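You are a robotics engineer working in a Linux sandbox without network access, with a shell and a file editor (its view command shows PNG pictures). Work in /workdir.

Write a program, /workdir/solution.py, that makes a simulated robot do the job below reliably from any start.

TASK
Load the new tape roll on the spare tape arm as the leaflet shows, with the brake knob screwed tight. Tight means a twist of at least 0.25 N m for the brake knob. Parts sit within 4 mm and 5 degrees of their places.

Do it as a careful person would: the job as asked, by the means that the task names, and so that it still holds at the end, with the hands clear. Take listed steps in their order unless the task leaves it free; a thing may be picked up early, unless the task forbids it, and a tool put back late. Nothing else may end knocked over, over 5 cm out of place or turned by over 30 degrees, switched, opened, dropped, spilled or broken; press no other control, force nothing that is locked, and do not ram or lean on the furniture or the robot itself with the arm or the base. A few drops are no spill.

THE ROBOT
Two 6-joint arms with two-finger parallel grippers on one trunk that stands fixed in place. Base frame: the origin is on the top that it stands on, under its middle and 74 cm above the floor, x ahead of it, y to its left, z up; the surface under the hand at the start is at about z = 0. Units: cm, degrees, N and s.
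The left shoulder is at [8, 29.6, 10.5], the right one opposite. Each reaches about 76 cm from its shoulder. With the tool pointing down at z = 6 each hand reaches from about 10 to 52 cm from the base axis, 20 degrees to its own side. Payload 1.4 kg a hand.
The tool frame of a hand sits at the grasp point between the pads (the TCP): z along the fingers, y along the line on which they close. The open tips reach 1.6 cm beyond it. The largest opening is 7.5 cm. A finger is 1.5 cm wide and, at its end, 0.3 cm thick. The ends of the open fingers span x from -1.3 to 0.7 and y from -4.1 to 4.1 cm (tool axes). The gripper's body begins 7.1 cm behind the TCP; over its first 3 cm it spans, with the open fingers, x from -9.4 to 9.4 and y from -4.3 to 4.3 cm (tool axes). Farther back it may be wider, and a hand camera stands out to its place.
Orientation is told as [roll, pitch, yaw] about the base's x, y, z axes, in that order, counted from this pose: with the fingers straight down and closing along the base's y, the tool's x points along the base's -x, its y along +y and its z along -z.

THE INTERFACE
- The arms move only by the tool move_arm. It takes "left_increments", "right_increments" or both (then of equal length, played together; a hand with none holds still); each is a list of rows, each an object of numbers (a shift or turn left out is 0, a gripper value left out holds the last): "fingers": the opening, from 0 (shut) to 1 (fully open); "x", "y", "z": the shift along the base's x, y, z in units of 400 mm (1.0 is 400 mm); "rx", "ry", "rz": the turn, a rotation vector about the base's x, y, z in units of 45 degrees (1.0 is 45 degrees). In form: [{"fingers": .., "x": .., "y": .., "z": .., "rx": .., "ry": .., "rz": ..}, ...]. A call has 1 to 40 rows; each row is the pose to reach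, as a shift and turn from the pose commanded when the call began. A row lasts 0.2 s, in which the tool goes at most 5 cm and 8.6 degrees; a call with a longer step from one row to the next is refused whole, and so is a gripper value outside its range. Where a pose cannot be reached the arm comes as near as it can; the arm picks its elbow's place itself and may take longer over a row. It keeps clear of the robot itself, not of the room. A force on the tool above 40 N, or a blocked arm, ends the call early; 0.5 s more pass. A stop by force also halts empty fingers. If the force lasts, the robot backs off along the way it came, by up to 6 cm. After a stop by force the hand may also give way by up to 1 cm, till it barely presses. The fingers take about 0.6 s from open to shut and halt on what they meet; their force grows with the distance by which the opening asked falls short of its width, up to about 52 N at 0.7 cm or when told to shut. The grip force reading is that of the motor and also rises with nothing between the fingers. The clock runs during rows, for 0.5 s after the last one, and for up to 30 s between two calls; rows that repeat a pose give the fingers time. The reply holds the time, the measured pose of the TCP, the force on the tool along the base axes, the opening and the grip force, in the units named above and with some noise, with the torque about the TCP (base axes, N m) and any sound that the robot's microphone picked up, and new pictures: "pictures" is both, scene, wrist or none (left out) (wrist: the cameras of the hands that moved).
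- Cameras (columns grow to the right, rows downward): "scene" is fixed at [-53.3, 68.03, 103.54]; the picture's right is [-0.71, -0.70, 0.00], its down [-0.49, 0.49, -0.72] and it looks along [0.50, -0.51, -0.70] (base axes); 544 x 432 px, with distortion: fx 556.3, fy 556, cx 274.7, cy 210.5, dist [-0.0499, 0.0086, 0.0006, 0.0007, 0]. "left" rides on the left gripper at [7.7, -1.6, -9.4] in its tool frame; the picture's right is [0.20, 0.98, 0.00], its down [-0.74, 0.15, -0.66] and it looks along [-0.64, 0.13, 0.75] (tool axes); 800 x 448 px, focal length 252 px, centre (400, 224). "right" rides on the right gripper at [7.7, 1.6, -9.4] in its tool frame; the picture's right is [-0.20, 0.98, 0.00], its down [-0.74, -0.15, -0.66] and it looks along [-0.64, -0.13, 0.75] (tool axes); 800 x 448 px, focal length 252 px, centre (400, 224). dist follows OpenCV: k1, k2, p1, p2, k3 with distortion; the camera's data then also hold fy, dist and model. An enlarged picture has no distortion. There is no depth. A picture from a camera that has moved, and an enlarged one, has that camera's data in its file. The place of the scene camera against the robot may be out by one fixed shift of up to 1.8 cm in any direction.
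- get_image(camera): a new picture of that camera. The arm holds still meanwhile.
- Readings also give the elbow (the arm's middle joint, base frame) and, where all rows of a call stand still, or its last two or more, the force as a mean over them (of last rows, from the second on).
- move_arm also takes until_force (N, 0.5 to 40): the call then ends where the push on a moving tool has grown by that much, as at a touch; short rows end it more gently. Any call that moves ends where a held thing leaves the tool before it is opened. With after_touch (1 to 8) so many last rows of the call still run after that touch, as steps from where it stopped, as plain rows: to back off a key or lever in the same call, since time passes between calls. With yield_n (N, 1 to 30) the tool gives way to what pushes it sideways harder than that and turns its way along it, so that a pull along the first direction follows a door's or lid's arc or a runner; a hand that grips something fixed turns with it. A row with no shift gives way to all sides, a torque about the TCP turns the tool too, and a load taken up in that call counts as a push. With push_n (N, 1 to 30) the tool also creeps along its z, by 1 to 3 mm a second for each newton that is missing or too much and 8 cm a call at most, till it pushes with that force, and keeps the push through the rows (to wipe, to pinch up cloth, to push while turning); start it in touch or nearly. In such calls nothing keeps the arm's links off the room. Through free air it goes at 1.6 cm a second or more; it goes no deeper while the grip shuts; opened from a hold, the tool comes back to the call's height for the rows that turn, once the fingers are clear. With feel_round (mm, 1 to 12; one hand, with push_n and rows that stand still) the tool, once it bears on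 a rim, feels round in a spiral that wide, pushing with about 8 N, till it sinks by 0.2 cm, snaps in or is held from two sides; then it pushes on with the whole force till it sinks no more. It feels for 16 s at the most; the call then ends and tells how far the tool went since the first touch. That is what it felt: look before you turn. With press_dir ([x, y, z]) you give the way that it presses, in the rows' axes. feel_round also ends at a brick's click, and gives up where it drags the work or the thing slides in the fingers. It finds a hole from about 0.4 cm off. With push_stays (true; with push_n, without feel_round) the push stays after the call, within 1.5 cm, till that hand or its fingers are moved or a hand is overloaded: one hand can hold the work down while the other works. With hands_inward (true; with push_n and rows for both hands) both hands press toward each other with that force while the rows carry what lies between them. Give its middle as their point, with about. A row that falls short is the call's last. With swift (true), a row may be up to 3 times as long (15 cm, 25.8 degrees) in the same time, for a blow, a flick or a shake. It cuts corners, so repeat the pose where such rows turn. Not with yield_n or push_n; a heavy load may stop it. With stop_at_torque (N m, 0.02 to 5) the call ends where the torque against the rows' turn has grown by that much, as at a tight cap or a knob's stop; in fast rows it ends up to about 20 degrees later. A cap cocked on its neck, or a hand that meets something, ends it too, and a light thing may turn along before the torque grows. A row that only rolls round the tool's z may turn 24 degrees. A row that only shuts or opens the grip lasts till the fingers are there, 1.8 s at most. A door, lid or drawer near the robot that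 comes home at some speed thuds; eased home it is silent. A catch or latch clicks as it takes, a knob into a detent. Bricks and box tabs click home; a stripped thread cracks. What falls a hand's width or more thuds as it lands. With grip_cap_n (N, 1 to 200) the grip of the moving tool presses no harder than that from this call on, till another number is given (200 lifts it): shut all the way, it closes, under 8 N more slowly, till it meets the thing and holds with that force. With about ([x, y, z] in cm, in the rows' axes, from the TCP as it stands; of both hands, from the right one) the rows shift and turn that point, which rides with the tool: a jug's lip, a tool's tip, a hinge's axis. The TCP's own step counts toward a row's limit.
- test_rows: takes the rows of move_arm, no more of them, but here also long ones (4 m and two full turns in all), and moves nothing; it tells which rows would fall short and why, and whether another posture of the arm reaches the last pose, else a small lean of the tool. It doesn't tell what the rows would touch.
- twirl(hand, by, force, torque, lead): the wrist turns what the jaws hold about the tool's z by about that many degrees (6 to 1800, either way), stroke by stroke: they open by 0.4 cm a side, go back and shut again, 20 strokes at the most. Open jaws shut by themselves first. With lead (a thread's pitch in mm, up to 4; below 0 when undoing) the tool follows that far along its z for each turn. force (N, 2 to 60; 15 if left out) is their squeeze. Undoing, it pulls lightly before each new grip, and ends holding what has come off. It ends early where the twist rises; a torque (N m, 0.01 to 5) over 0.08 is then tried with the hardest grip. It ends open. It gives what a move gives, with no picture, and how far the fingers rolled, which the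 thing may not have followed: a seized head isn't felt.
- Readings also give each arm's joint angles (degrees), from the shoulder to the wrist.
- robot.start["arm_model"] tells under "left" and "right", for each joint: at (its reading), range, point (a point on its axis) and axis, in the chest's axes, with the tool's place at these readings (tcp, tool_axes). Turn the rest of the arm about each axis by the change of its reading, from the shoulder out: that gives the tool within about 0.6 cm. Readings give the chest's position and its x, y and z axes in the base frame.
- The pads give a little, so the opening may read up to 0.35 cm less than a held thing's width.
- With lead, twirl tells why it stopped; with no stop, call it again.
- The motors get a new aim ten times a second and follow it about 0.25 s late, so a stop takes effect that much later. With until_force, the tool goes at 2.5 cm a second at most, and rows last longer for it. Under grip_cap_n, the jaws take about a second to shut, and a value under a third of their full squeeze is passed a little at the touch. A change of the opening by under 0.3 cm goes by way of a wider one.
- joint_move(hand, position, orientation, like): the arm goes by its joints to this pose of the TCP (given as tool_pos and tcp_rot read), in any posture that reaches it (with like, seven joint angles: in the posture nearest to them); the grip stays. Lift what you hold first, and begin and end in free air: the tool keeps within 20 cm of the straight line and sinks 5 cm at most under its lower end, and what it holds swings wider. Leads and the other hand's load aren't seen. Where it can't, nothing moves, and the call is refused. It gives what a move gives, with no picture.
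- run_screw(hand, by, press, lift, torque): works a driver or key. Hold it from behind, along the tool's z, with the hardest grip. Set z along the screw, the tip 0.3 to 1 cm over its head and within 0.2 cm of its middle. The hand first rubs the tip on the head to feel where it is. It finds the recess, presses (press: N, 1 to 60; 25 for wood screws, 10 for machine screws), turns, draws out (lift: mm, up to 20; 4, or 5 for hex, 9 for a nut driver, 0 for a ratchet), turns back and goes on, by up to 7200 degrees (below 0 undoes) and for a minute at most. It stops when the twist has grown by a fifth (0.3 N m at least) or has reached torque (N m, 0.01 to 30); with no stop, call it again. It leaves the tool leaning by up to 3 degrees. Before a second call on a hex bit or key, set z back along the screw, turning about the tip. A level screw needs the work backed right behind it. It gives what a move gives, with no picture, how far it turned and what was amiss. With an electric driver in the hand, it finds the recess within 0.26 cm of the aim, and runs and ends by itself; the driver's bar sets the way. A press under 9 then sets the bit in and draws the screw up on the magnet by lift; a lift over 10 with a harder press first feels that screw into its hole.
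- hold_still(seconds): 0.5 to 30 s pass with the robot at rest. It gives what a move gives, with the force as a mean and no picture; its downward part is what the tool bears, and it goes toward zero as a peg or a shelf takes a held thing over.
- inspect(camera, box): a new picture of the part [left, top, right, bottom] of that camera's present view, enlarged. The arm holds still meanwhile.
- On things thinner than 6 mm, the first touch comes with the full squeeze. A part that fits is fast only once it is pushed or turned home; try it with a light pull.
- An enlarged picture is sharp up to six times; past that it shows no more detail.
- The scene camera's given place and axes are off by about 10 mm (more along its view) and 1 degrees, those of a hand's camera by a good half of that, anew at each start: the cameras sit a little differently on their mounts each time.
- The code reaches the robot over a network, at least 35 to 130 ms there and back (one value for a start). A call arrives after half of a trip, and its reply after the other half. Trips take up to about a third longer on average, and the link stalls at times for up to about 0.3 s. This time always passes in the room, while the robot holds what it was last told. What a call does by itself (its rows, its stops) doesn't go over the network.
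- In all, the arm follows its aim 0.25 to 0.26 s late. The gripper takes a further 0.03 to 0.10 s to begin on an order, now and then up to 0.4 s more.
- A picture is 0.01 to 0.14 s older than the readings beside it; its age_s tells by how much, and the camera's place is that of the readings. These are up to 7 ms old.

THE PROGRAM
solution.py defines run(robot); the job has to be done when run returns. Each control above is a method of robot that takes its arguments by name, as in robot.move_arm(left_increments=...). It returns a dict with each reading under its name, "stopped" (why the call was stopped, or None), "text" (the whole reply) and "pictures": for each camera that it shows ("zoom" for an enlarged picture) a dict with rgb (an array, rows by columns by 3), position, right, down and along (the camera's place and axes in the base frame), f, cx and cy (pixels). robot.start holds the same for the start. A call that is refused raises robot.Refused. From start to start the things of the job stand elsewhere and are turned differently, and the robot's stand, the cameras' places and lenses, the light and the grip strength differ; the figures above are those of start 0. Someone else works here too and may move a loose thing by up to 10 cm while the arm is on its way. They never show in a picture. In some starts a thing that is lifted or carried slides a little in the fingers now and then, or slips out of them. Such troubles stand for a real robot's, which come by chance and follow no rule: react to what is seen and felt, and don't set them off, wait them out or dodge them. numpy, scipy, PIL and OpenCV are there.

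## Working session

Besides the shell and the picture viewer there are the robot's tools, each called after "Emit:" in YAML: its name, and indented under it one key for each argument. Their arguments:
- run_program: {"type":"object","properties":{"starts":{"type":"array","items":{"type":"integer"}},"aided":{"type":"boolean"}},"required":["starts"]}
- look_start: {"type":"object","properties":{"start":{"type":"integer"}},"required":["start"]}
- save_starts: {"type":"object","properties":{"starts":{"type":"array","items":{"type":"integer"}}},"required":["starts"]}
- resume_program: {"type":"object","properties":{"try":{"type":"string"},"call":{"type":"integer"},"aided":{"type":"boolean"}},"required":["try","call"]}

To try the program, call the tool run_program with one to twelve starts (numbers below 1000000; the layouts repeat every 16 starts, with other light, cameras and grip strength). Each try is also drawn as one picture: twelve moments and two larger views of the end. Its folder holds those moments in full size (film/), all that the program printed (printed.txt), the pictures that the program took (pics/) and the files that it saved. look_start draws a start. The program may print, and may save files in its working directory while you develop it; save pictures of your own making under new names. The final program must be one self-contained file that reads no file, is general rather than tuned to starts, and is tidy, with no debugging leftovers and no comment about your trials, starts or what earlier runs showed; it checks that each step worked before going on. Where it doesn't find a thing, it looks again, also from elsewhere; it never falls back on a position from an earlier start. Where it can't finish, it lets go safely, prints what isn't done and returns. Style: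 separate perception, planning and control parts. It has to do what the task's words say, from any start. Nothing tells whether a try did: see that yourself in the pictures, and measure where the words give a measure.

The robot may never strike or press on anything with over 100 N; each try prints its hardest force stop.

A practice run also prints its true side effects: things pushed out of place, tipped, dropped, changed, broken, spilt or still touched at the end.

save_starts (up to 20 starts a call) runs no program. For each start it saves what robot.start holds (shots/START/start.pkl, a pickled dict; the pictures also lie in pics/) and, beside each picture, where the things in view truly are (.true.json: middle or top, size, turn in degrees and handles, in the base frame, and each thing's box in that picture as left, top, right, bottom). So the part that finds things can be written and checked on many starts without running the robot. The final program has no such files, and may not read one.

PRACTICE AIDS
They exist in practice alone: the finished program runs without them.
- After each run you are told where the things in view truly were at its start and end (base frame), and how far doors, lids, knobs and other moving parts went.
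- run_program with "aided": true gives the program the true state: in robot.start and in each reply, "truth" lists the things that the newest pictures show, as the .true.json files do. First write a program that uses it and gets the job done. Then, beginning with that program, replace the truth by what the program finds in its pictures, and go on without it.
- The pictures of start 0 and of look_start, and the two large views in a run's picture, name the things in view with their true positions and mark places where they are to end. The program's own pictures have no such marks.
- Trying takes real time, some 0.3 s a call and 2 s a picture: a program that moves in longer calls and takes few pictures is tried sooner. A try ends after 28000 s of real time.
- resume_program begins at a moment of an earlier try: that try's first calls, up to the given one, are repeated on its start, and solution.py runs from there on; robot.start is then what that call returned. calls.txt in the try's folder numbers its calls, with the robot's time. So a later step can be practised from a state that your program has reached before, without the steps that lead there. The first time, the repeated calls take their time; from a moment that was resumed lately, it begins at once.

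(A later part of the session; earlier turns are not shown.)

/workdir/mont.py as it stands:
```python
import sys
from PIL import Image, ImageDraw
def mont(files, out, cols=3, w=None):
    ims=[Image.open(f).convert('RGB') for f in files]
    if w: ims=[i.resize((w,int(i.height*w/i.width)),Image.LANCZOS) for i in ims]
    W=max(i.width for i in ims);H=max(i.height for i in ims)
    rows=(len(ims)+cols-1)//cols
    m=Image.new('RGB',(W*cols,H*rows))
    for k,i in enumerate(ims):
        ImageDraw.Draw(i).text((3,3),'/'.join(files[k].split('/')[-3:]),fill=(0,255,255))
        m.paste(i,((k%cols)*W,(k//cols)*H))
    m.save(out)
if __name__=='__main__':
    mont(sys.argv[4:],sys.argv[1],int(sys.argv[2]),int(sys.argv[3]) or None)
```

View /workdir/tmp/a.png

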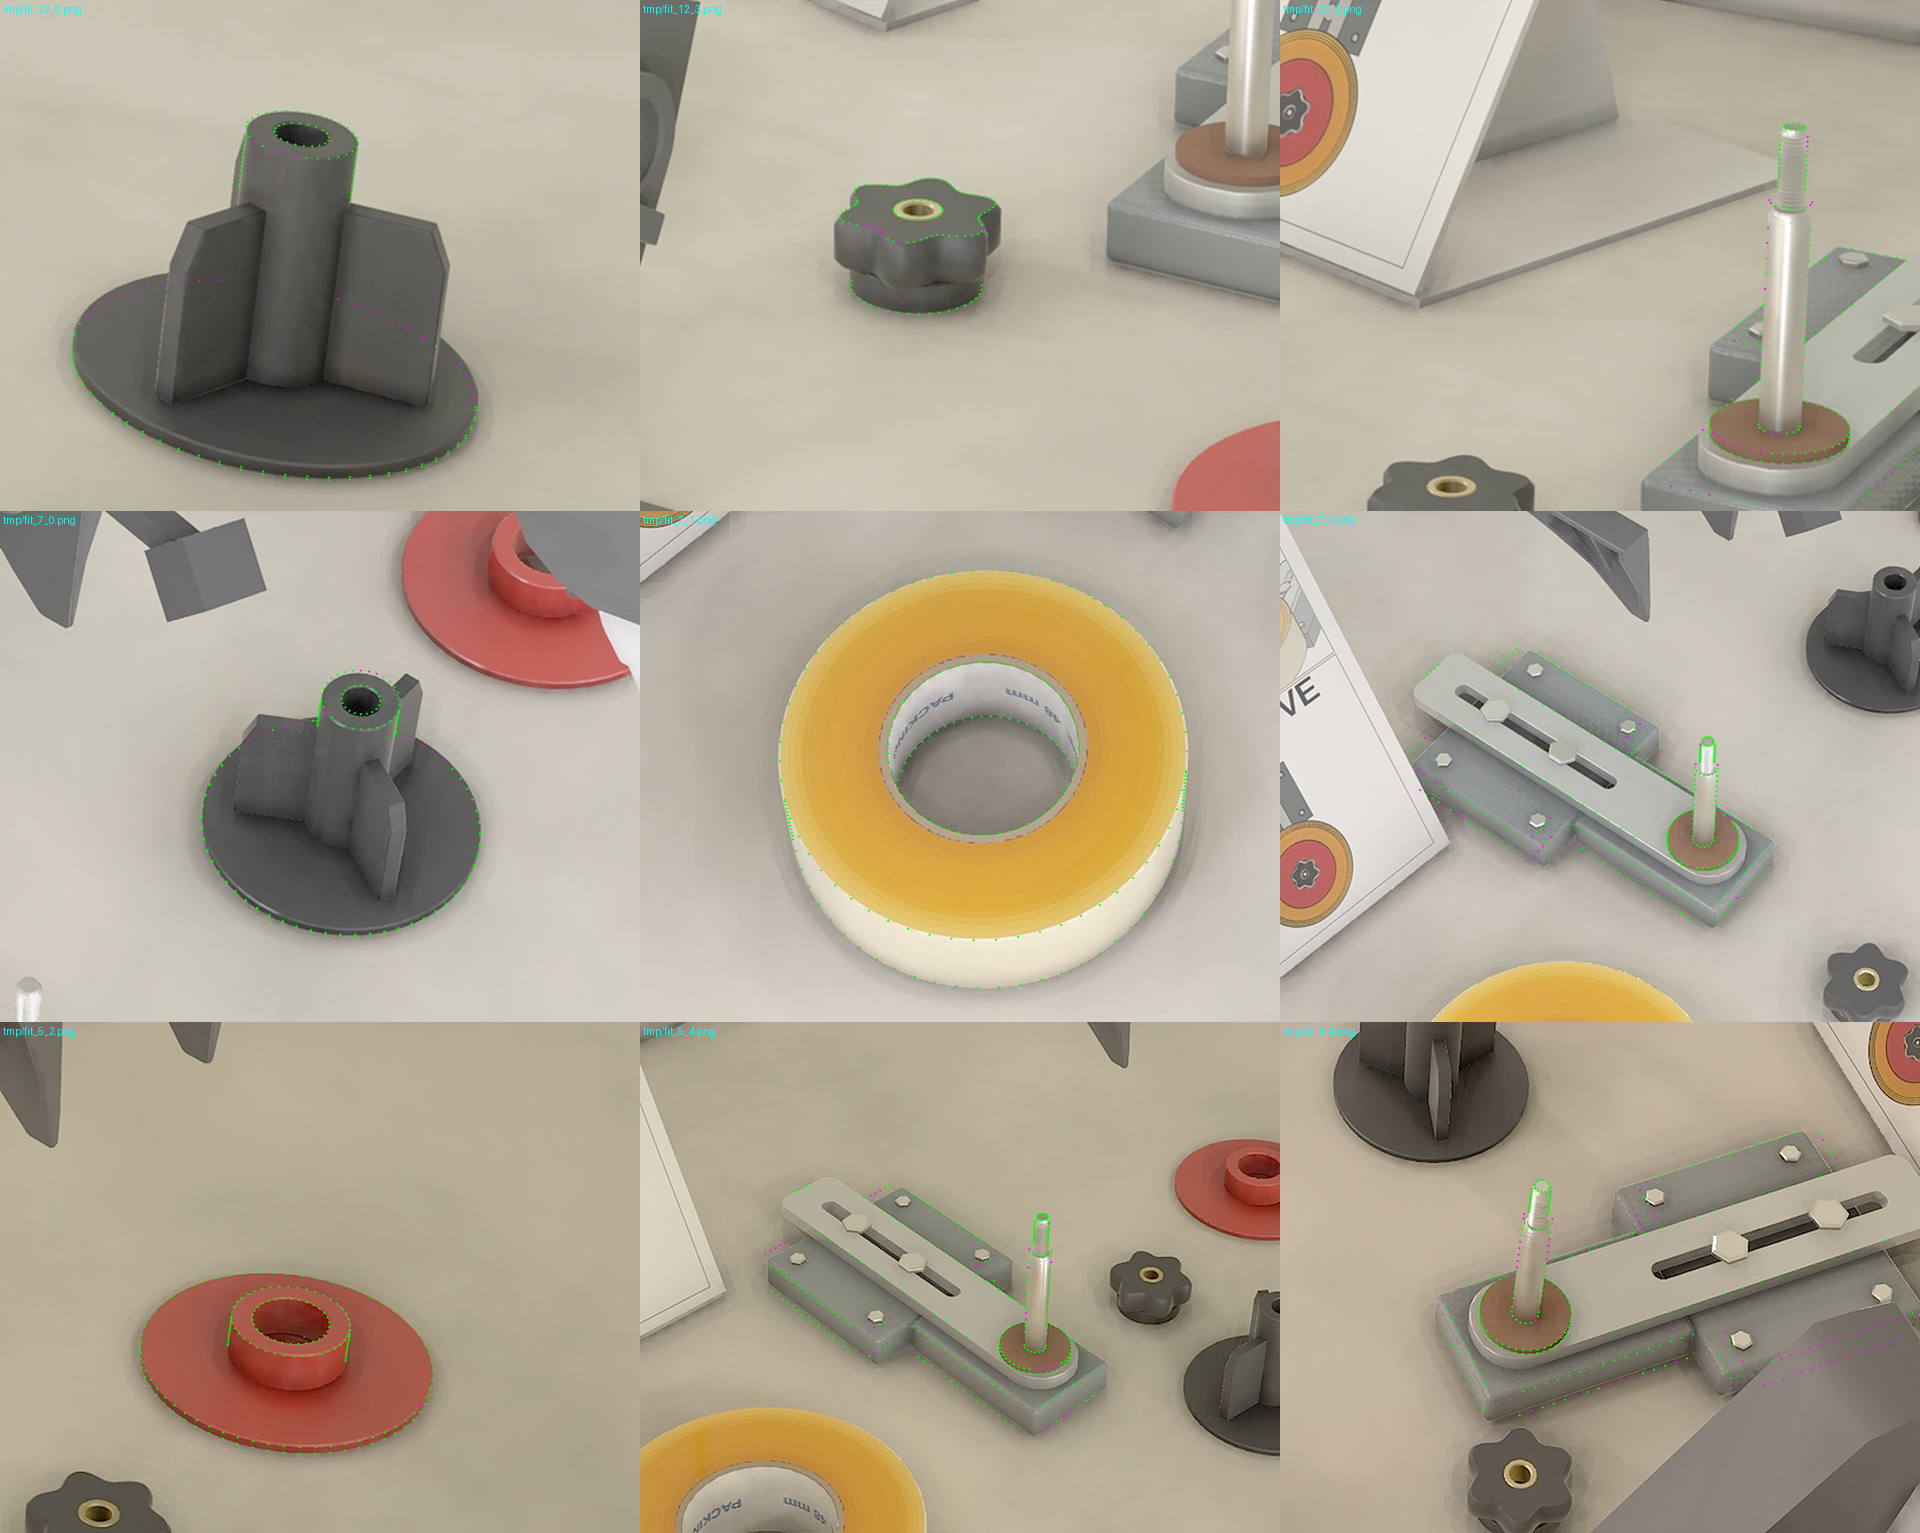

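```bash
cd /workdir; cat > dev/base.py <<'EOF'
import numpy as np, pickle
from scipy.spatial.transform import Rotation as Ro
from scipy.optimize import least_squares
np.set_printoptions(precision=2,suppress=True,linewidth=170)
DOWN=np.diag([-1.,1,-1])
def rot(v): return Ro.from_rotvec(v).as_matrix()
def rv(R): return Ro.from_matrix(R).as_rotvec()
def tool(az,tilt,roll=0): return Ro.from_euler('ZYZ',[az,-tilt,roll],degrees=True).as_matrix()@DOWN
class Kin:
    def __init__(s,start,h):
        m=start['arm_model'][h];k=[0,1,3,4,5,6];c=np.array([0,0,10.5])
        s.q0=np.array(m['at'])[k];s.P=np.array(m['point'])[k]+c;s.A=np.array(m['axis'])[k];s.A/=np.linalg.norm(s.A,axis=1)[:,None]
        s.lim=np.array(m['range'])[k];s.t=np.array(m['tcp'])+c;s.T=Ro.from_matrix(np.array(m['tool_axes']).T).as_matrix()
    def fk(s,q,full=False):
        R=np.eye(3);p=np.zeros(3);PP=[];AA=[]
        rs=rot(s.A*np.radians(q-s.q0)[:,None])
        for k in range(6):
            PP.append(R@s.P[k]+p);AA.append(R@s.A[k]);r=rs[k]
            p=p+R@(s.P[k]-r@s.P[k]);R=R@r
        return (R@s.t+p,R@s.T,np.array(PP),np.array(AA)) if full else (R@s.t+p,R@s.T)
    def ik(s,p,R,q=None,m=1):
        q=np.array([0,10,90,70,90,0.]) if q is None else np.array(q,float)
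        for i in range(60):
            a,B,P,A=s.fk(q,True);e=np.r_[p-a,rv(R@B.T)*15]
            if abs(e).max()<1e-3: return q if (q>s.lim[:,0]+m).all() and (q<s.lim[:,1]-m).all() else None
            J=np.r_[np.cross(A,a-P).T,A.T*15];d=np.degrees(np.linalg.solve(J.T@J+np.eye(6)*.3,J.T@e));q=q+d*min(1,25/abs(d).max())
            q[2]=max(q[2],15)
        return None
class Log:
    def __init__(s,robot): s.r=robot;s.log=[('start',{},robot.start)];s.start=robot.start;s.Refused=robot.Refused
    def __getattr__(s,n):
        def f(**k):
            r=getattr(s.r,n)(**k);s.log.append((n,k,r));return r
        return f
    def save(s): pickle.dump(s.log,open('log.pkl','wb'))
def pose(r,h): return np.array(r[h+'_tool_pos']),Ro.from_euler('xyz',r[h+'_tcp_rot'],degrees=True).as_matrix()@DOWN
def joints(r,h): return np.array(r[h+'_joint angles'])[[0,1,3,4,5,6]]
class Arm:
    def __init__(s,robot,h):
        s.robot=robot;s.h=h;s.k=Kin(robot.start,h);s.r=robot.start;s.cmd=pose(s.r,h)
    def play(s,poses,fingers=None,**kw):
        for i in range(0,len(poses),40):
            rows=[]
            for p,R in poses[i:i+40]:
                d=(p-s.cmd[0])/40;w=np.degrees(rv(R@s.cmd[1].T))/45
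                row=dict(zip(('x','y','z','rx','ry','rz'),map(float,np.r_[d,w])))
                if fingers is not None: row['fingers']=fingers
                rows.append(row)
            s.r=s.robot.move_arm(**{s.h+'_increments':rows},**kw);s.cmd=(p,R)
            if s.r['stopped'] or 'out of reach' in s.r['text']: print(s.r['text']);return s.r
        return s.r
    def goq(s,q,**kw):
        q0=s.k.ik(*s.cmd,joints(s.r,s.h),m=-5);n=2
        while True:
            t=np.arange(n+1)/n;t=t*t*(3-2*t);P=[s.k.fk(q0+(q-q0)*u) for u in t]
            if all(np.linalg.norm(a[0]-b[0])<4 and np.linalg.norm(rv(a[1]@b[1].T))<.14 for a,b in zip(P,P[1:])):break
            n+=2
        return s.play(P[1:]+P[-1:]*2,**kw)
    def line(s,p,R=None,step=2.,hold=2,**kw):
        p0,R0=s.cmd;R=R0 if R is None else R;w=rv(R@R0.T);p=np.array(p,float)
        n=int(max(np.linalg.norm(p-p0)/step,np.linalg.norm(w)/.12))+1
        P=[(p0+(p-p0)*i/n,rot(w*i/n)@R0) for i in range(1,n+1)]
        return s.play(P+P[-1:]*hold,**kw)
    def err(s):
        p,R=pose(s.r,s.h);return np.r_[p-s.cmd[0],np.degrees(rv(R@s.cmd[1].T))]
EOF
cat > tmp/s.py <<'EOF'
import sys;sys.path.insert(0,'dev')
from base import *
s=pickle.load(open('shots/4/start.pkl','rb'));k=Kin(s,'right')
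for t in (0,10,20,30,40,50):
  for roll in (0,90):
    row=[]
    for r in (12,16,20,25,30,35,39,45,50,55,60):
        zs=[z for z in range(0,40) if k.ik(np.array([6+r,-30,z]),tool(roll if t==0 else 0,t)) is not None] if (roll==0 or t==0) else None
        if zs is not None: row.append(f'{r}:{min(zs)}-{max(zs)}' if zs else f'{r}:--')
    if row: print(t,roll,*row)
# survey search
c=np.array([7.7,1.6,-9.4]);C=np.array([[-.2,.98,0],[-.74,-.15,-.66],[-.64,-.13,.75]]).T
rng=np.random.default_rng(0);res=[]
for i in range(40000):
    q=rng.uniform([-70,-50,30,20,20,-115],[70,40,120,86,160,115]);p,R,P,A=k.fk(q,True);cp=p+R@c;CR=R@C
    if CR[2,2]<-.93 and p[2]>20: res.append((cp[2],q,cp,p,CR[:,2],CR[:,1]))
res.sort(key=lambda x:-x[0])
for r in res[:25]:print(*r[1:])
EOF
python3 tmp/s.py
```

```text
0 0 12:0-15 16:0-16 20:0-17 25:0-17 30:0-16 35:0-14 39:0-11 45:0-4 50:-- 55:-- 60:--
0 90 12:0-13 16:0-15 20:0-16 25:0-17 30:0-17 35:0-16 39:0-14 45:0-10 50:0-3 55:-- 60:--
10 0 12:0-17 16:0-19 20:0-20 25:0-21 30:0-21 35:0-19 39:0-17 45:0-12 50:0-4 55:-- 60:--
20 0 12:0-20 16:0-22 20:0-24 25:0-25 30:0-25 35:0-24 39:0-23 45:0-19 50:0-13 55:0-2 60:--
30 0 12:0-23 16:0-26 20:0-28 25:0-30 30:0-30 35:0-29 39:0-28 45:0-25 50:0-20 55:0-13 60:0-1
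40 0 12:0-28 16:0-31 20:0-33 25:0-34 30:0-35 35:0-34 39:0-33 45:0-30 50:0-26 55:0-20 60:0-12
50 0 12:8-33 16:1-36 20:1-38 25:0-39 30:0-39 35:0-39 39:0-38 45:0-35 50:0-31 55:0-27 60:0-21
[ 57.98   4.11  62.34  81.13  58.4  114.  ] [13.14  5.26 48.7 ] [14.75  6.86 36.65] [ 0.14  0.11 -0.98] [ 0.47 -0.88 -0.03]
[-14.67  -2.08  76.46  73.27  42.61 109.93] [ 38.31 -25.39  48.62] [ 41.38 -23.73  36.87] [ 0.24  0.12 -0.96] [-0.54 -0.81 -0.23]
[  9.26  10.54  57.78  83.75  50.88 110.22] [ 38.75 -11.55  48.27] [ 40.32 -10.53  36.16] [ 0.13  0.06 -0.98] [-0.25 -0.97 -0.09]
[ -2.8  -11.81  88.53  73.25  36.22 113.96] [ 32.77 -19.32  48.16] [ 34.34 -15.58  36.6 ] [ 0.12  0.29 -0.94] [-0.37 -0.88 -0.31]
[ 56.69  11.66  56.74  85.34  51.35 110.1 ] [14.81  7.   47.81] [15.02  8.51 35.65] [ 0.03  0.11 -0.99] [ 0.54 -0.84 -0.07]
[ 41.31  -4.58  77.76  84.71  43.43 112.87] [19.62 -1.41 47.6 ] [18.1   0.42 35.57] [-0.11  0.13 -0.98] [ 0.3  -0.94 -0.16]
[ 63.9    4.69  73.63  74.77  36.62 113.51] [10.17  5.87 47.53] [ 7.2   8.24 35.88] [-0.23  0.18 -0.95] [ 0.66 -0.7  -0.29]
[  28.04    0.6    71.76   84.17  134.35 -112.45] [ 37.41 -28.54  47.32] [ 40.98 -27.83  35.62] [ 0.28  0.07 -0.95] [-0.57  0.82 -0.1 ]
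[ 68.02   3.43  75.3   70.93  38.97 104.13] [ 6.12  4.35 47.1 ] [ 4.51  8.02 35.52] [-0.11  0.29 -0.94] [ 0.79 -0.56 -0.26]
[-44.84 -19.97  92.97  70.56  52.3  111.76] [ 31.63 -37.39  46.44] [ 34.37 -39.33  34.65] [ 0.21 -0.17 -0.96] [-0.93 -0.35 -0.14]
[-30.34  22.28  46.55  84.21  51.4  112.27] [ 47.85 -39.69  46.37] [ 49.32 -39.66  34.21] [ 0.1  -0.01 -0.99] [-0.83 -0.56 -0.08]
[ 45.99  -8.85  83.83  85.47  44.34 102.44] [14.16 -2.58 46.12] [13.55 -0.76 34.02] [-0.04  0.13 -0.98] [ 0.49 -0.86 -0.13]
[ 6.96 13.98 64.56 79.97 34.65 92.16] [ 37.9  -13.23  46.12] [39.97 -9.56 34.61] [ 0.17  0.28 -0.94] [ 0.04 -0.96 -0.28]
[ 59.47 -10.95  86.22  85.23  39.63  83.96] [ 4.83 -5.72 46.1 ] [ 4.56 -1.75 34.5 ] [-0.    0.31 -0.94] [ 0.84 -0.51 -0.17]
[-49.97  -2.39  72.36  85.76  56.24  90.91] [ 33.64 -41.06  45.54] [ 34.94 -44.41  33.82] [ 0.09 -0.28 -0.95] [-0.88 -0.47  0.06]
[14.59 23.74 52.41 85.66 36.4  88.33] [38.29 -8.14 44.93] [39.85 -4.67 33.28] [ 0.13  0.26 -0.95] [ 0.19 -0.96 -0.24]
[-57.55  -7.64  92.68  77.15  33.9  103.2 ] [ 30.96 -46.23  44.22] [ 34.33 -44.39  32.58] [ 0.26  0.14 -0.95] [-0.91 -0.3  -0.29]
[-64.96  18.65  64.8   81.4   31.17  97.53] [ 32.97 -58.72  44.08] [ 36.96 -57.32  32.57] [ 0.31  0.11 -0.94] [-0.92 -0.24 -0.32]
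[ 46.78  11.17  71.52  82.93  36.36 113.24] [22.91  5.57 43.88] [19.02  6.9  32.33] [-0.31  0.09 -0.94] [ 0.39 -0.9  -0.21]
[ 21.55  24.7   59.01  59.2   39.87 113.01] [42.47 -2.39 43.71] [44.18  1.59 32.24] [ 0.14  0.3  -0.94] [ 0.05 -0.96 -0.3 ]
[-13.83  15.11  54.27  83.02  69.45 108.07] [ 47.08 -26.89  43.54] [ 48.01 -30.3   31.8 ] [ 0.06 -0.29 -0.95] [-0.7  -0.7   0.17]
[-11.05  -4.13  82.66  68.11  59.44 102.81] [ 38.77 -22.62  43.4 ] [ 42.16 -24.69  31.8 ] [ 0.27 -0.19 -0.94] [-0.55 -0.84  0.01]
[-59.84  24.65  45.01  84.05  64.3  114.74] [ 38.81 -61.73  43.05] [ 37.8  -63.21  30.93] [-0.1  -0.12 -0.98] [-1.    0.05  0.1 ]
[  12.76   10.77   69.55   79.6   131.85 -114.02] [ 43.16 -35.47  42.98] [ 45.81 -35.43  31.02] [ 0.21  0.02 -0.97] [-0.37  0.93 -0.06]
[-65.14  -7.14  81.07  83.35  64.13 109.71] [ 30.03 -51.15  42.94] [ 28.53 -52.52  30.86] [-0.14 -0.11 -0.98] [-0.99  0.07  0.14]
```

```bash
cd /workdir; cat > solution.py <<'EOF'
import sys;sys.path.insert(0,'/workdir/dev')
from base import *
def run(robot):
    robot=Log(robot)
    try: go(robot)
    finally: robot.save()
def go(robot):
    A={h:Arm(robot,h) for h in ('left','right')}
    park=np.array([-20,-25,85,80,90,0.])
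    for h,a in A.items():
        sg=1 if h=='right' else -1
        a.line(a.cmd[0]+[-6,0,8],tool(0,15));print(a.err())
        a.goq(park)
    for h,a in A.items():
        sg=1 if h=='right' else -1
        for q in ([-50,-5,68,83,52,112],[-15,-5,68,83,52,112],[20,-5,68,83,52,112],[50,-5,68,83,52,112],[50,-30,95,83,80,60],[40,-30,100,83,90,0],[40,-30,100,83,110,-60],[60,-10,80,83,130,-110]):
            a.goq(np.array(q,float),pictures='wrist');print(h,q,a.err(),a.r[h+'_wrist_force'])
        a.goq(np.array([40,-30,100,83,90,0.]))
        rng=np.random.default_rng(1);n=0
        while n<22:
            az=rng.uniform(25,70);r=rng.uniform(18,38);z=rng.uniform(16,22)
            p=np.array([6+r*np.cos(np.radians(az)),sg*(-30+r*np.sin(np.radians(az))),z])
            q=a.k.ik(p,tool(sg*az+rng.uniform(-25,25),rng.uniform(0,30),rng.uniform(-60,60)*(n%2)))
            if q is None: continue
            n+=1;a.goq(q,pictures='wrist');print(h,q,a.err(),a.r[h+'_wrist_force'])
        a.goq(np.array([40,-30,100,83,90,0.]));a.goq(park)
EOF
```

```text
(no output)
```

Emit:
run_program:
  starts: [4,15]
  aided: true

```text
start 4: the program ran to its end; ended at 217 s after 70 calls; force stops 0; side effects: none; picture: runs/005_start4/film.png
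truly, at the start (base frame, cm): ribbed roll hub middle [33.3, 15.6, 3.3], turned 15.0 degrees; new sealer tape roll middle [34.4, 36.2, 2.4], turned 37.0 degrees; keeper disc middle [18.8, -18.5, 1.0], turned -4.0 degrees; brake knob middle [27.7, -6.9, 1.2], turned -25.0 degrees; leaflet middle [62.5, 18.9, 13.3], turned -93.0 degrees
truly, at the end (base frame, cm): ribbed roll hub middle [33.3, 15.6, 3.3], turned 15.0 degrees; new sealer tape roll middle [34.4, 36.2, 2.4], turned 37.0 degrees; keeper disc middle [18.8, -18.5, 1.0], turned -4.0 degrees
 83, 90, 0] [-0.18  0.03 -0.03  0.23  0.71  0.02] [-0.1, 0.7, 1.7]
right [40, -30, 100, 83, 110, -60] [-0.13 -0.03 -0.04  0.08  0.5  -0.44] [0.7, 0.0, 2.0]
right [60, -10, 80, 83, 130, -110] [ 0.01 -0.12 -0.34  0.12  0.51 -0.15] [0.1, -1.9, -2.2]
right [ 48.96  24.94  63.04  83.31  86.58 -21.24] [-0.03 -0.58  0.31  0.   -0.42 -0.63] [-2.3, -3.4, -2.1]
right [ 65.24 -10.19  98.36  71.41  99.91  20.25] [ 0.17  0.1  -0.21 -0.64  0.54  0.58] [1.4, 2.0, 1.6]
right [34.12 -9.41 93.91 81.2  92.73 10.6 ] [ 0.13  0.09 -0.08  0.01 -0.26 -0.  ] [-1.7, -0.6, -2.8]
right [ 57.1  -23.99 107.31  78.36  88.43 -54.78] [-0.07 -0.07  0.16 -0.38  0.16 -0.44] [0.7, 0.9, 2.2]
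right [27.82 -3.04 92.85 72.37 97.37 21.77] [-0.51 -0.03 -0.18 -0.17  0.83  0.77] [-2.5, -0.8, -1.4]
right [ 57.32 -10.99  94.34  81.38  91.36 -25.38] [ 0.44  0.31 -0.05  0.08 -0.32 -0.61] [1.6, 1.3, 0.7]
right [ 29.9  -26.09 105.26  76.18  80.54 -19.7 ] [-0.07 -0.16  0.09 -0.77  0.15  0.25] [1.0, 1.0, 2.7]
right [ 27.69 -29.18 110.    75.54  81.41   7.34] [-0.07 -0.1   0.15 -0.22  0.18  0.8 ] [1.7, 1.2, 0.7]
right [66.76 -7.79 95.39 73.99 98.48 23.9 ] [-0.15 -0.23 -0.38 -0.4   0.59  0.25] [-0.4, -1.6, -1.7]
right [59.12  6.4  81.81 69.03 93.76 43.48] [-0.25 -0.48 -0.15 -0.73 -0.16  0.52] [-1.5, -1.5, -2.7]
right [53.99 -8.54 98.12 83.14 93.02 22.4 ] [ 0.55  0.37 -0.22  0.36 -0.4  -0.29] [1.3, 1.7, 1.6]
right [27.99  0.65 90.53 69.67 85.65 -4.05] [-0.61 -0.26 -0.08 -0.58  0.7  -0.22] [-2.5, -0.3, -2.0]
right [64.15  5.08 79.31 79.44 92.25  7.71] [-0.03 -0.03  0.09  0.54  0.1   0.19] [-0.1, -2.9, -1.8]
right [73.5  -5.4  97.55 80.84 93.26 -6.76] [ 0.19  0.39  0.07  0.38  0.3  -0.75] [1.1, 0.9, 1.6]
right [ 56.73 -21.41 108.44  73.07  91.45   4.02] [ 0.04 -0.15  0.05 -0.67  0.03  0.41] [-0.3, 1.9, 1.6]
right [49.39 16.76 66.27 83.57 91.1  20.49] [-0.25  0.16 -0.04  0.5  -0.6   0.69] [-2.3, -2.5, -2.3]
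right [ 29.31  -9.   100.06  79.66  91.41   8.55] [-0.19  0.26  0.1  -0.21  0.55 -0.04] [1.7, 1.0, 1.8]
right [ 73.88   4.8   81.25  76.2   87.6  -57.55] [ 0.1  -0.36 -0.02 -0.49 -0.01 -0.84] [0.0, -2.4, -2.2]
right [55.99  6.11 88.35 79.15 90.06  0.53] [ 0.06  0.26  0.33  1.03 -0.46  0.87] [-1.3, 0.5, 0.2]
right [42.27 10.1  81.5  73.44 84.94 23.83] [-0.46 -0.39  0.02 -1.03  0.22  0.72] [-2.8, -2.1, -1.7]
right [ 70.36   4.47  87.37  84.56  89.01 -15.38] [ 0.18  0.36 -0.17  0.29  0.28 -0.45] [1.0, 1.0, 1.5]
right [ 41.16  -9.22 101.9   75.77  88.11 -66.12] [ 0.03 -0.01 -0.14 -0.75  0.23 -0.18] [1.7, 2.0, 1.7]

start 15: the program ran to its end; ended at 213 s after 70 calls; force stops 0; side effects: none; picture: runs/005_start15/film.png
truly, at the start (base frame, cm): ribbed roll hub middle [20.9, 9.8, 3.3], turned -111.0 degrees; new sealer tape roll middle [31.9, 26.7, 2.4], turned -3.0 degrees; keeper disc middle [28.3, -33.5, 1.0], turned 99.0 degrees; brake knob middle [19.7, -5.7, 1.2], turned -133.0 degrees; leaflet middle [59.8, 30.6, 13.3], turned -85.0 degrees
truly, at the end (base frame, cm): ribbed roll hub middle [20.9, 9.8, 3.3], turned -111.0 degrees; new sealer tape roll middle [31.9, 26.7, 2.4], turned -3.0 degrees; keeper disc middle [28.3, -33.5, 1.0], turned 99.0 degrees; brake knob middle [19.7, -5.7, 1.2], turned -133.0 degrees; leaflet middle [59.8, 30.6, 13.3], turned -85.0 degrees
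83, 90, 0] [ 0.13  0.28  0.25  1.12 -0.38 -0.38] [0.1, 0.5, 3.7]
right [40, -30, 100, 83, 110, -60] [ 0.03  0.26 -0.03  1.12 -0.03 -0.02] [-0.2, -0.4, -0.5]
right [60, -10, 80, 83, 130, -110] [-0.08 -0.04 -0.26  0.65  0.56 -0.34] [0.0, -2.0, -2.5]
right [ 48.97  24.95  63.01  83.31  86.59 -21.24] [-0.15 -0.54  0.17 -0.75 -0.15 -0.83] [-2.5, -2.8, -1.1]
right [ 65.22 -10.17  98.32  71.42  99.91  20.23] [ 0.18 -0.05 -0.12 -0.37  0.93  0.47] [2.3, 2.0, 1.8]
right [34.11 -9.39 93.87 81.21 92.74 10.59] [ 0.23  0.05 -0.23 -0.47 -0.14 -0.2 ] [-0.8, 1.0, -1.4]
right [ 57.14 -23.99 107.29  78.37  88.46 -54.74] [ 0.14 -0.19  0.02 -0.43  0.03 -0.96] [1.1, 1.5, 2.0]
right [27.81 -3.02 92.81 72.38 97.38 21.75] [-0.58 -0.   -0.17  0.01  0.94  0.83] [-2.4, -0.6, -1.0]
right [ 57.34 -10.97  94.31  81.39  91.37 -25.37] [ 0.29  0.14 -0.03  0.07 -0.41 -0.73] [-0.1, 1.0, 0.5]
right [ 29.92 -26.08 105.23  76.19  80.56 -19.69] [ 0.09 -0.2  -0.04 -0.94 -0.07  0.32] [0.2, 1.3, 1.0]
right [ 27.69 -29.16 109.97  75.55  81.42   7.34] [-0.02  0.01  0.02 -0.2   0.4   0.44] [0.3, 0.5, 1.5]
right [66.74 -7.78 95.36 74.   98.48 23.88] [-0.43 -0.43 -0.24 -0.6   0.81  0.45] [0.6, -2.2, -1.2]
right [59.09  6.41 81.78 69.04 93.75 43.45] [-0.28 -0.48 -0.26 -1.1  -0.25  0.29] [-2.1, -3.2, -1.6]
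right [53.98 -8.52 98.08 83.15 93.02 22.38] [ 0.38  0.4  -0.18  0.16 -0.64 -0.23] [0.5, 2.1, 0.8]
right [27.99  0.67 90.49 69.68 85.66 -4.05] [-0.24 -0.36 -0.12 -0.88  0.28 -0.48] [-2.5, -0.6, -0.9]
right [64.14  5.11 79.28 79.45 92.25  7.7 ] [ 0.03 -0.06  0.04  0.83  0.36  0.31] [-1.3, -2.5, -2.3]
right [73.5  -5.38 97.51 80.85 93.27 -6.76] [ 0.12  0.39 -0.02  0.51  0.48 -0.63] [1.2, 2.5, 1.9]
right [ 56.72 -21.39 108.4   73.08  91.46   4.01] [ 0.1  -0.07  0.06 -0.62 -0.24  0.35] [0.8, 0.4, 1.3]
right [49.38 16.78 66.23 83.57 91.11 20.48] [-0.05 -0.2   0.09 -0.02 -0.66  0.58] [-1.7, -2.7, -2.6]
right [ 29.3   -8.98 100.02  79.67  91.41   8.54] [ 0.08 -0.13 -0.03 -0.64  0.29 -0.12] [1.2, 1.7, 1.4]
right [ 73.91   4.8   81.25  76.19  87.62 -57.54] [ 0.16 -0.51 -0.03 -0.64 -0.15 -0.64] [-1.4, -1.5, -2.0]
right [55.99  6.13 88.31 79.16 90.06  0.52] [-0.06  0.33  0.17  0.98 -0.19  0.59] [0.5, 0.6, 1.0]
right [42.25 10.12 81.46 73.45 84.94 23.82] [-0.22 -0.34 -0.02 -0.75 -0.    0.35] [-2.2, -0.6, -1.1]
right [ 70.37   4.49  87.34  84.57  89.01 -15.38] [ 0.08  0.44 -0.16  0.5   0.36 -0.65] [-0.1, 3.6, 1.0]
right [ 41.2   -9.22 101.89  75.77  88.13 -66.09] [-0.02 -0.04 -0.02 -0.69  0.35 -0.37] [0.9, 0.7, 0.6]
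```

```bash
cd /workdir; ls runs/005_start4/pics/*.png | tr '\n' ' '; python3 mont.py tmp/a.png 3 640 $(ls runs/005_start4/pics/*_right.png | sed -n 2,13p); python3 mont.py tmp/b.png 3 640 $(ls runs/005_start4/pics/*_left.png | sed -n 2,13p)
```

```text
runs/005_start4/pics/000_left.png runs/005_start4/pics/000_right.png runs/005_start4/pics/000_scene.png runs/005_start4/pics/006_left.png runs/005_start4/pics/008_left.png runs/005_start4/pics/009_left.png runs/005_start4/pics/011_left.png runs/005_start4/pics/012_left.png runs/005_start4/pics/014_left.png runs/005_start4/pics/015_left.png runs/005_start4/pics/017_left.png runs/005_start4/pics/020_left.png runs/005_start4/pics/021_left.png runs/005_start4/pics/023_left.png runs/005_start4/pics/024_left.png runs/005_start4/pics/026_left.png runs/005_start4/pics/027_left.png runs/005_start4/pics/029_left.png runs/005_start4/pics/030_left.png runs/005_start4/pics/031_left.png runs/005_start4/pics/033_left.png runs/005_start4/pics/034_left.png runs/005_start4/pics/035_left.png runs/005_start4/pics/037_left.png runs/005_start4/pics/038_left.png runs/005_start4/pics/039_left.png runs/005_start4/pics/041_left.png runs/005_start4/pics/042_left.png runs/005_start4/pics/043_left.png runs/005_start4/pics/045_left.png runs/005_start4/pics/046_left.png runs/005_start4/pics/047_left.png runs/005_start4/pics/049_left.png runs/005_start4/pics/053_right.png runs/005_start4/pics/055_right.png runs/005_start4/pics/056_right.png runs/005_start4/pics/057_right.png runs/005_start4/pics/059_right.png runs/005_start4/pics/060_right.png runs/005_start4/pics/061_right.png runs/005_start4/pics/063_right.png runs/005_start4/pics/066_right.png runs/005_start4/pics/067_right.png runs/005_start4/pics/068_right.png runs/005_start4/pics/069_right.png runs/005_start4/pics/071_right.png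 runs/005_start4/pics/072_right.png runs/005_start4/pics/074_right.png runs/005_start4/pics/075_right.png runs/005_start4/pics/076_right.png runs/005_start4/pics/077_right.png runs/005_start4/pics/079_right.png runs/005_start4/pics/080_right.png runs/005_start4/pics/081_right.png runs/005_start4/pics/082_right.png runs/005_start4/pics/084_right.png runs/005_start4/pics/085_right.png runs/005_start4/pics/086_right.png runs/005_start4/pics/087_right.png runs/005_start4/pics/089_right.png runs/005_start4/pics/090_right.png runs/005_start4/pics/091_right.png runs/005_start4/pics/093_right.png 
```

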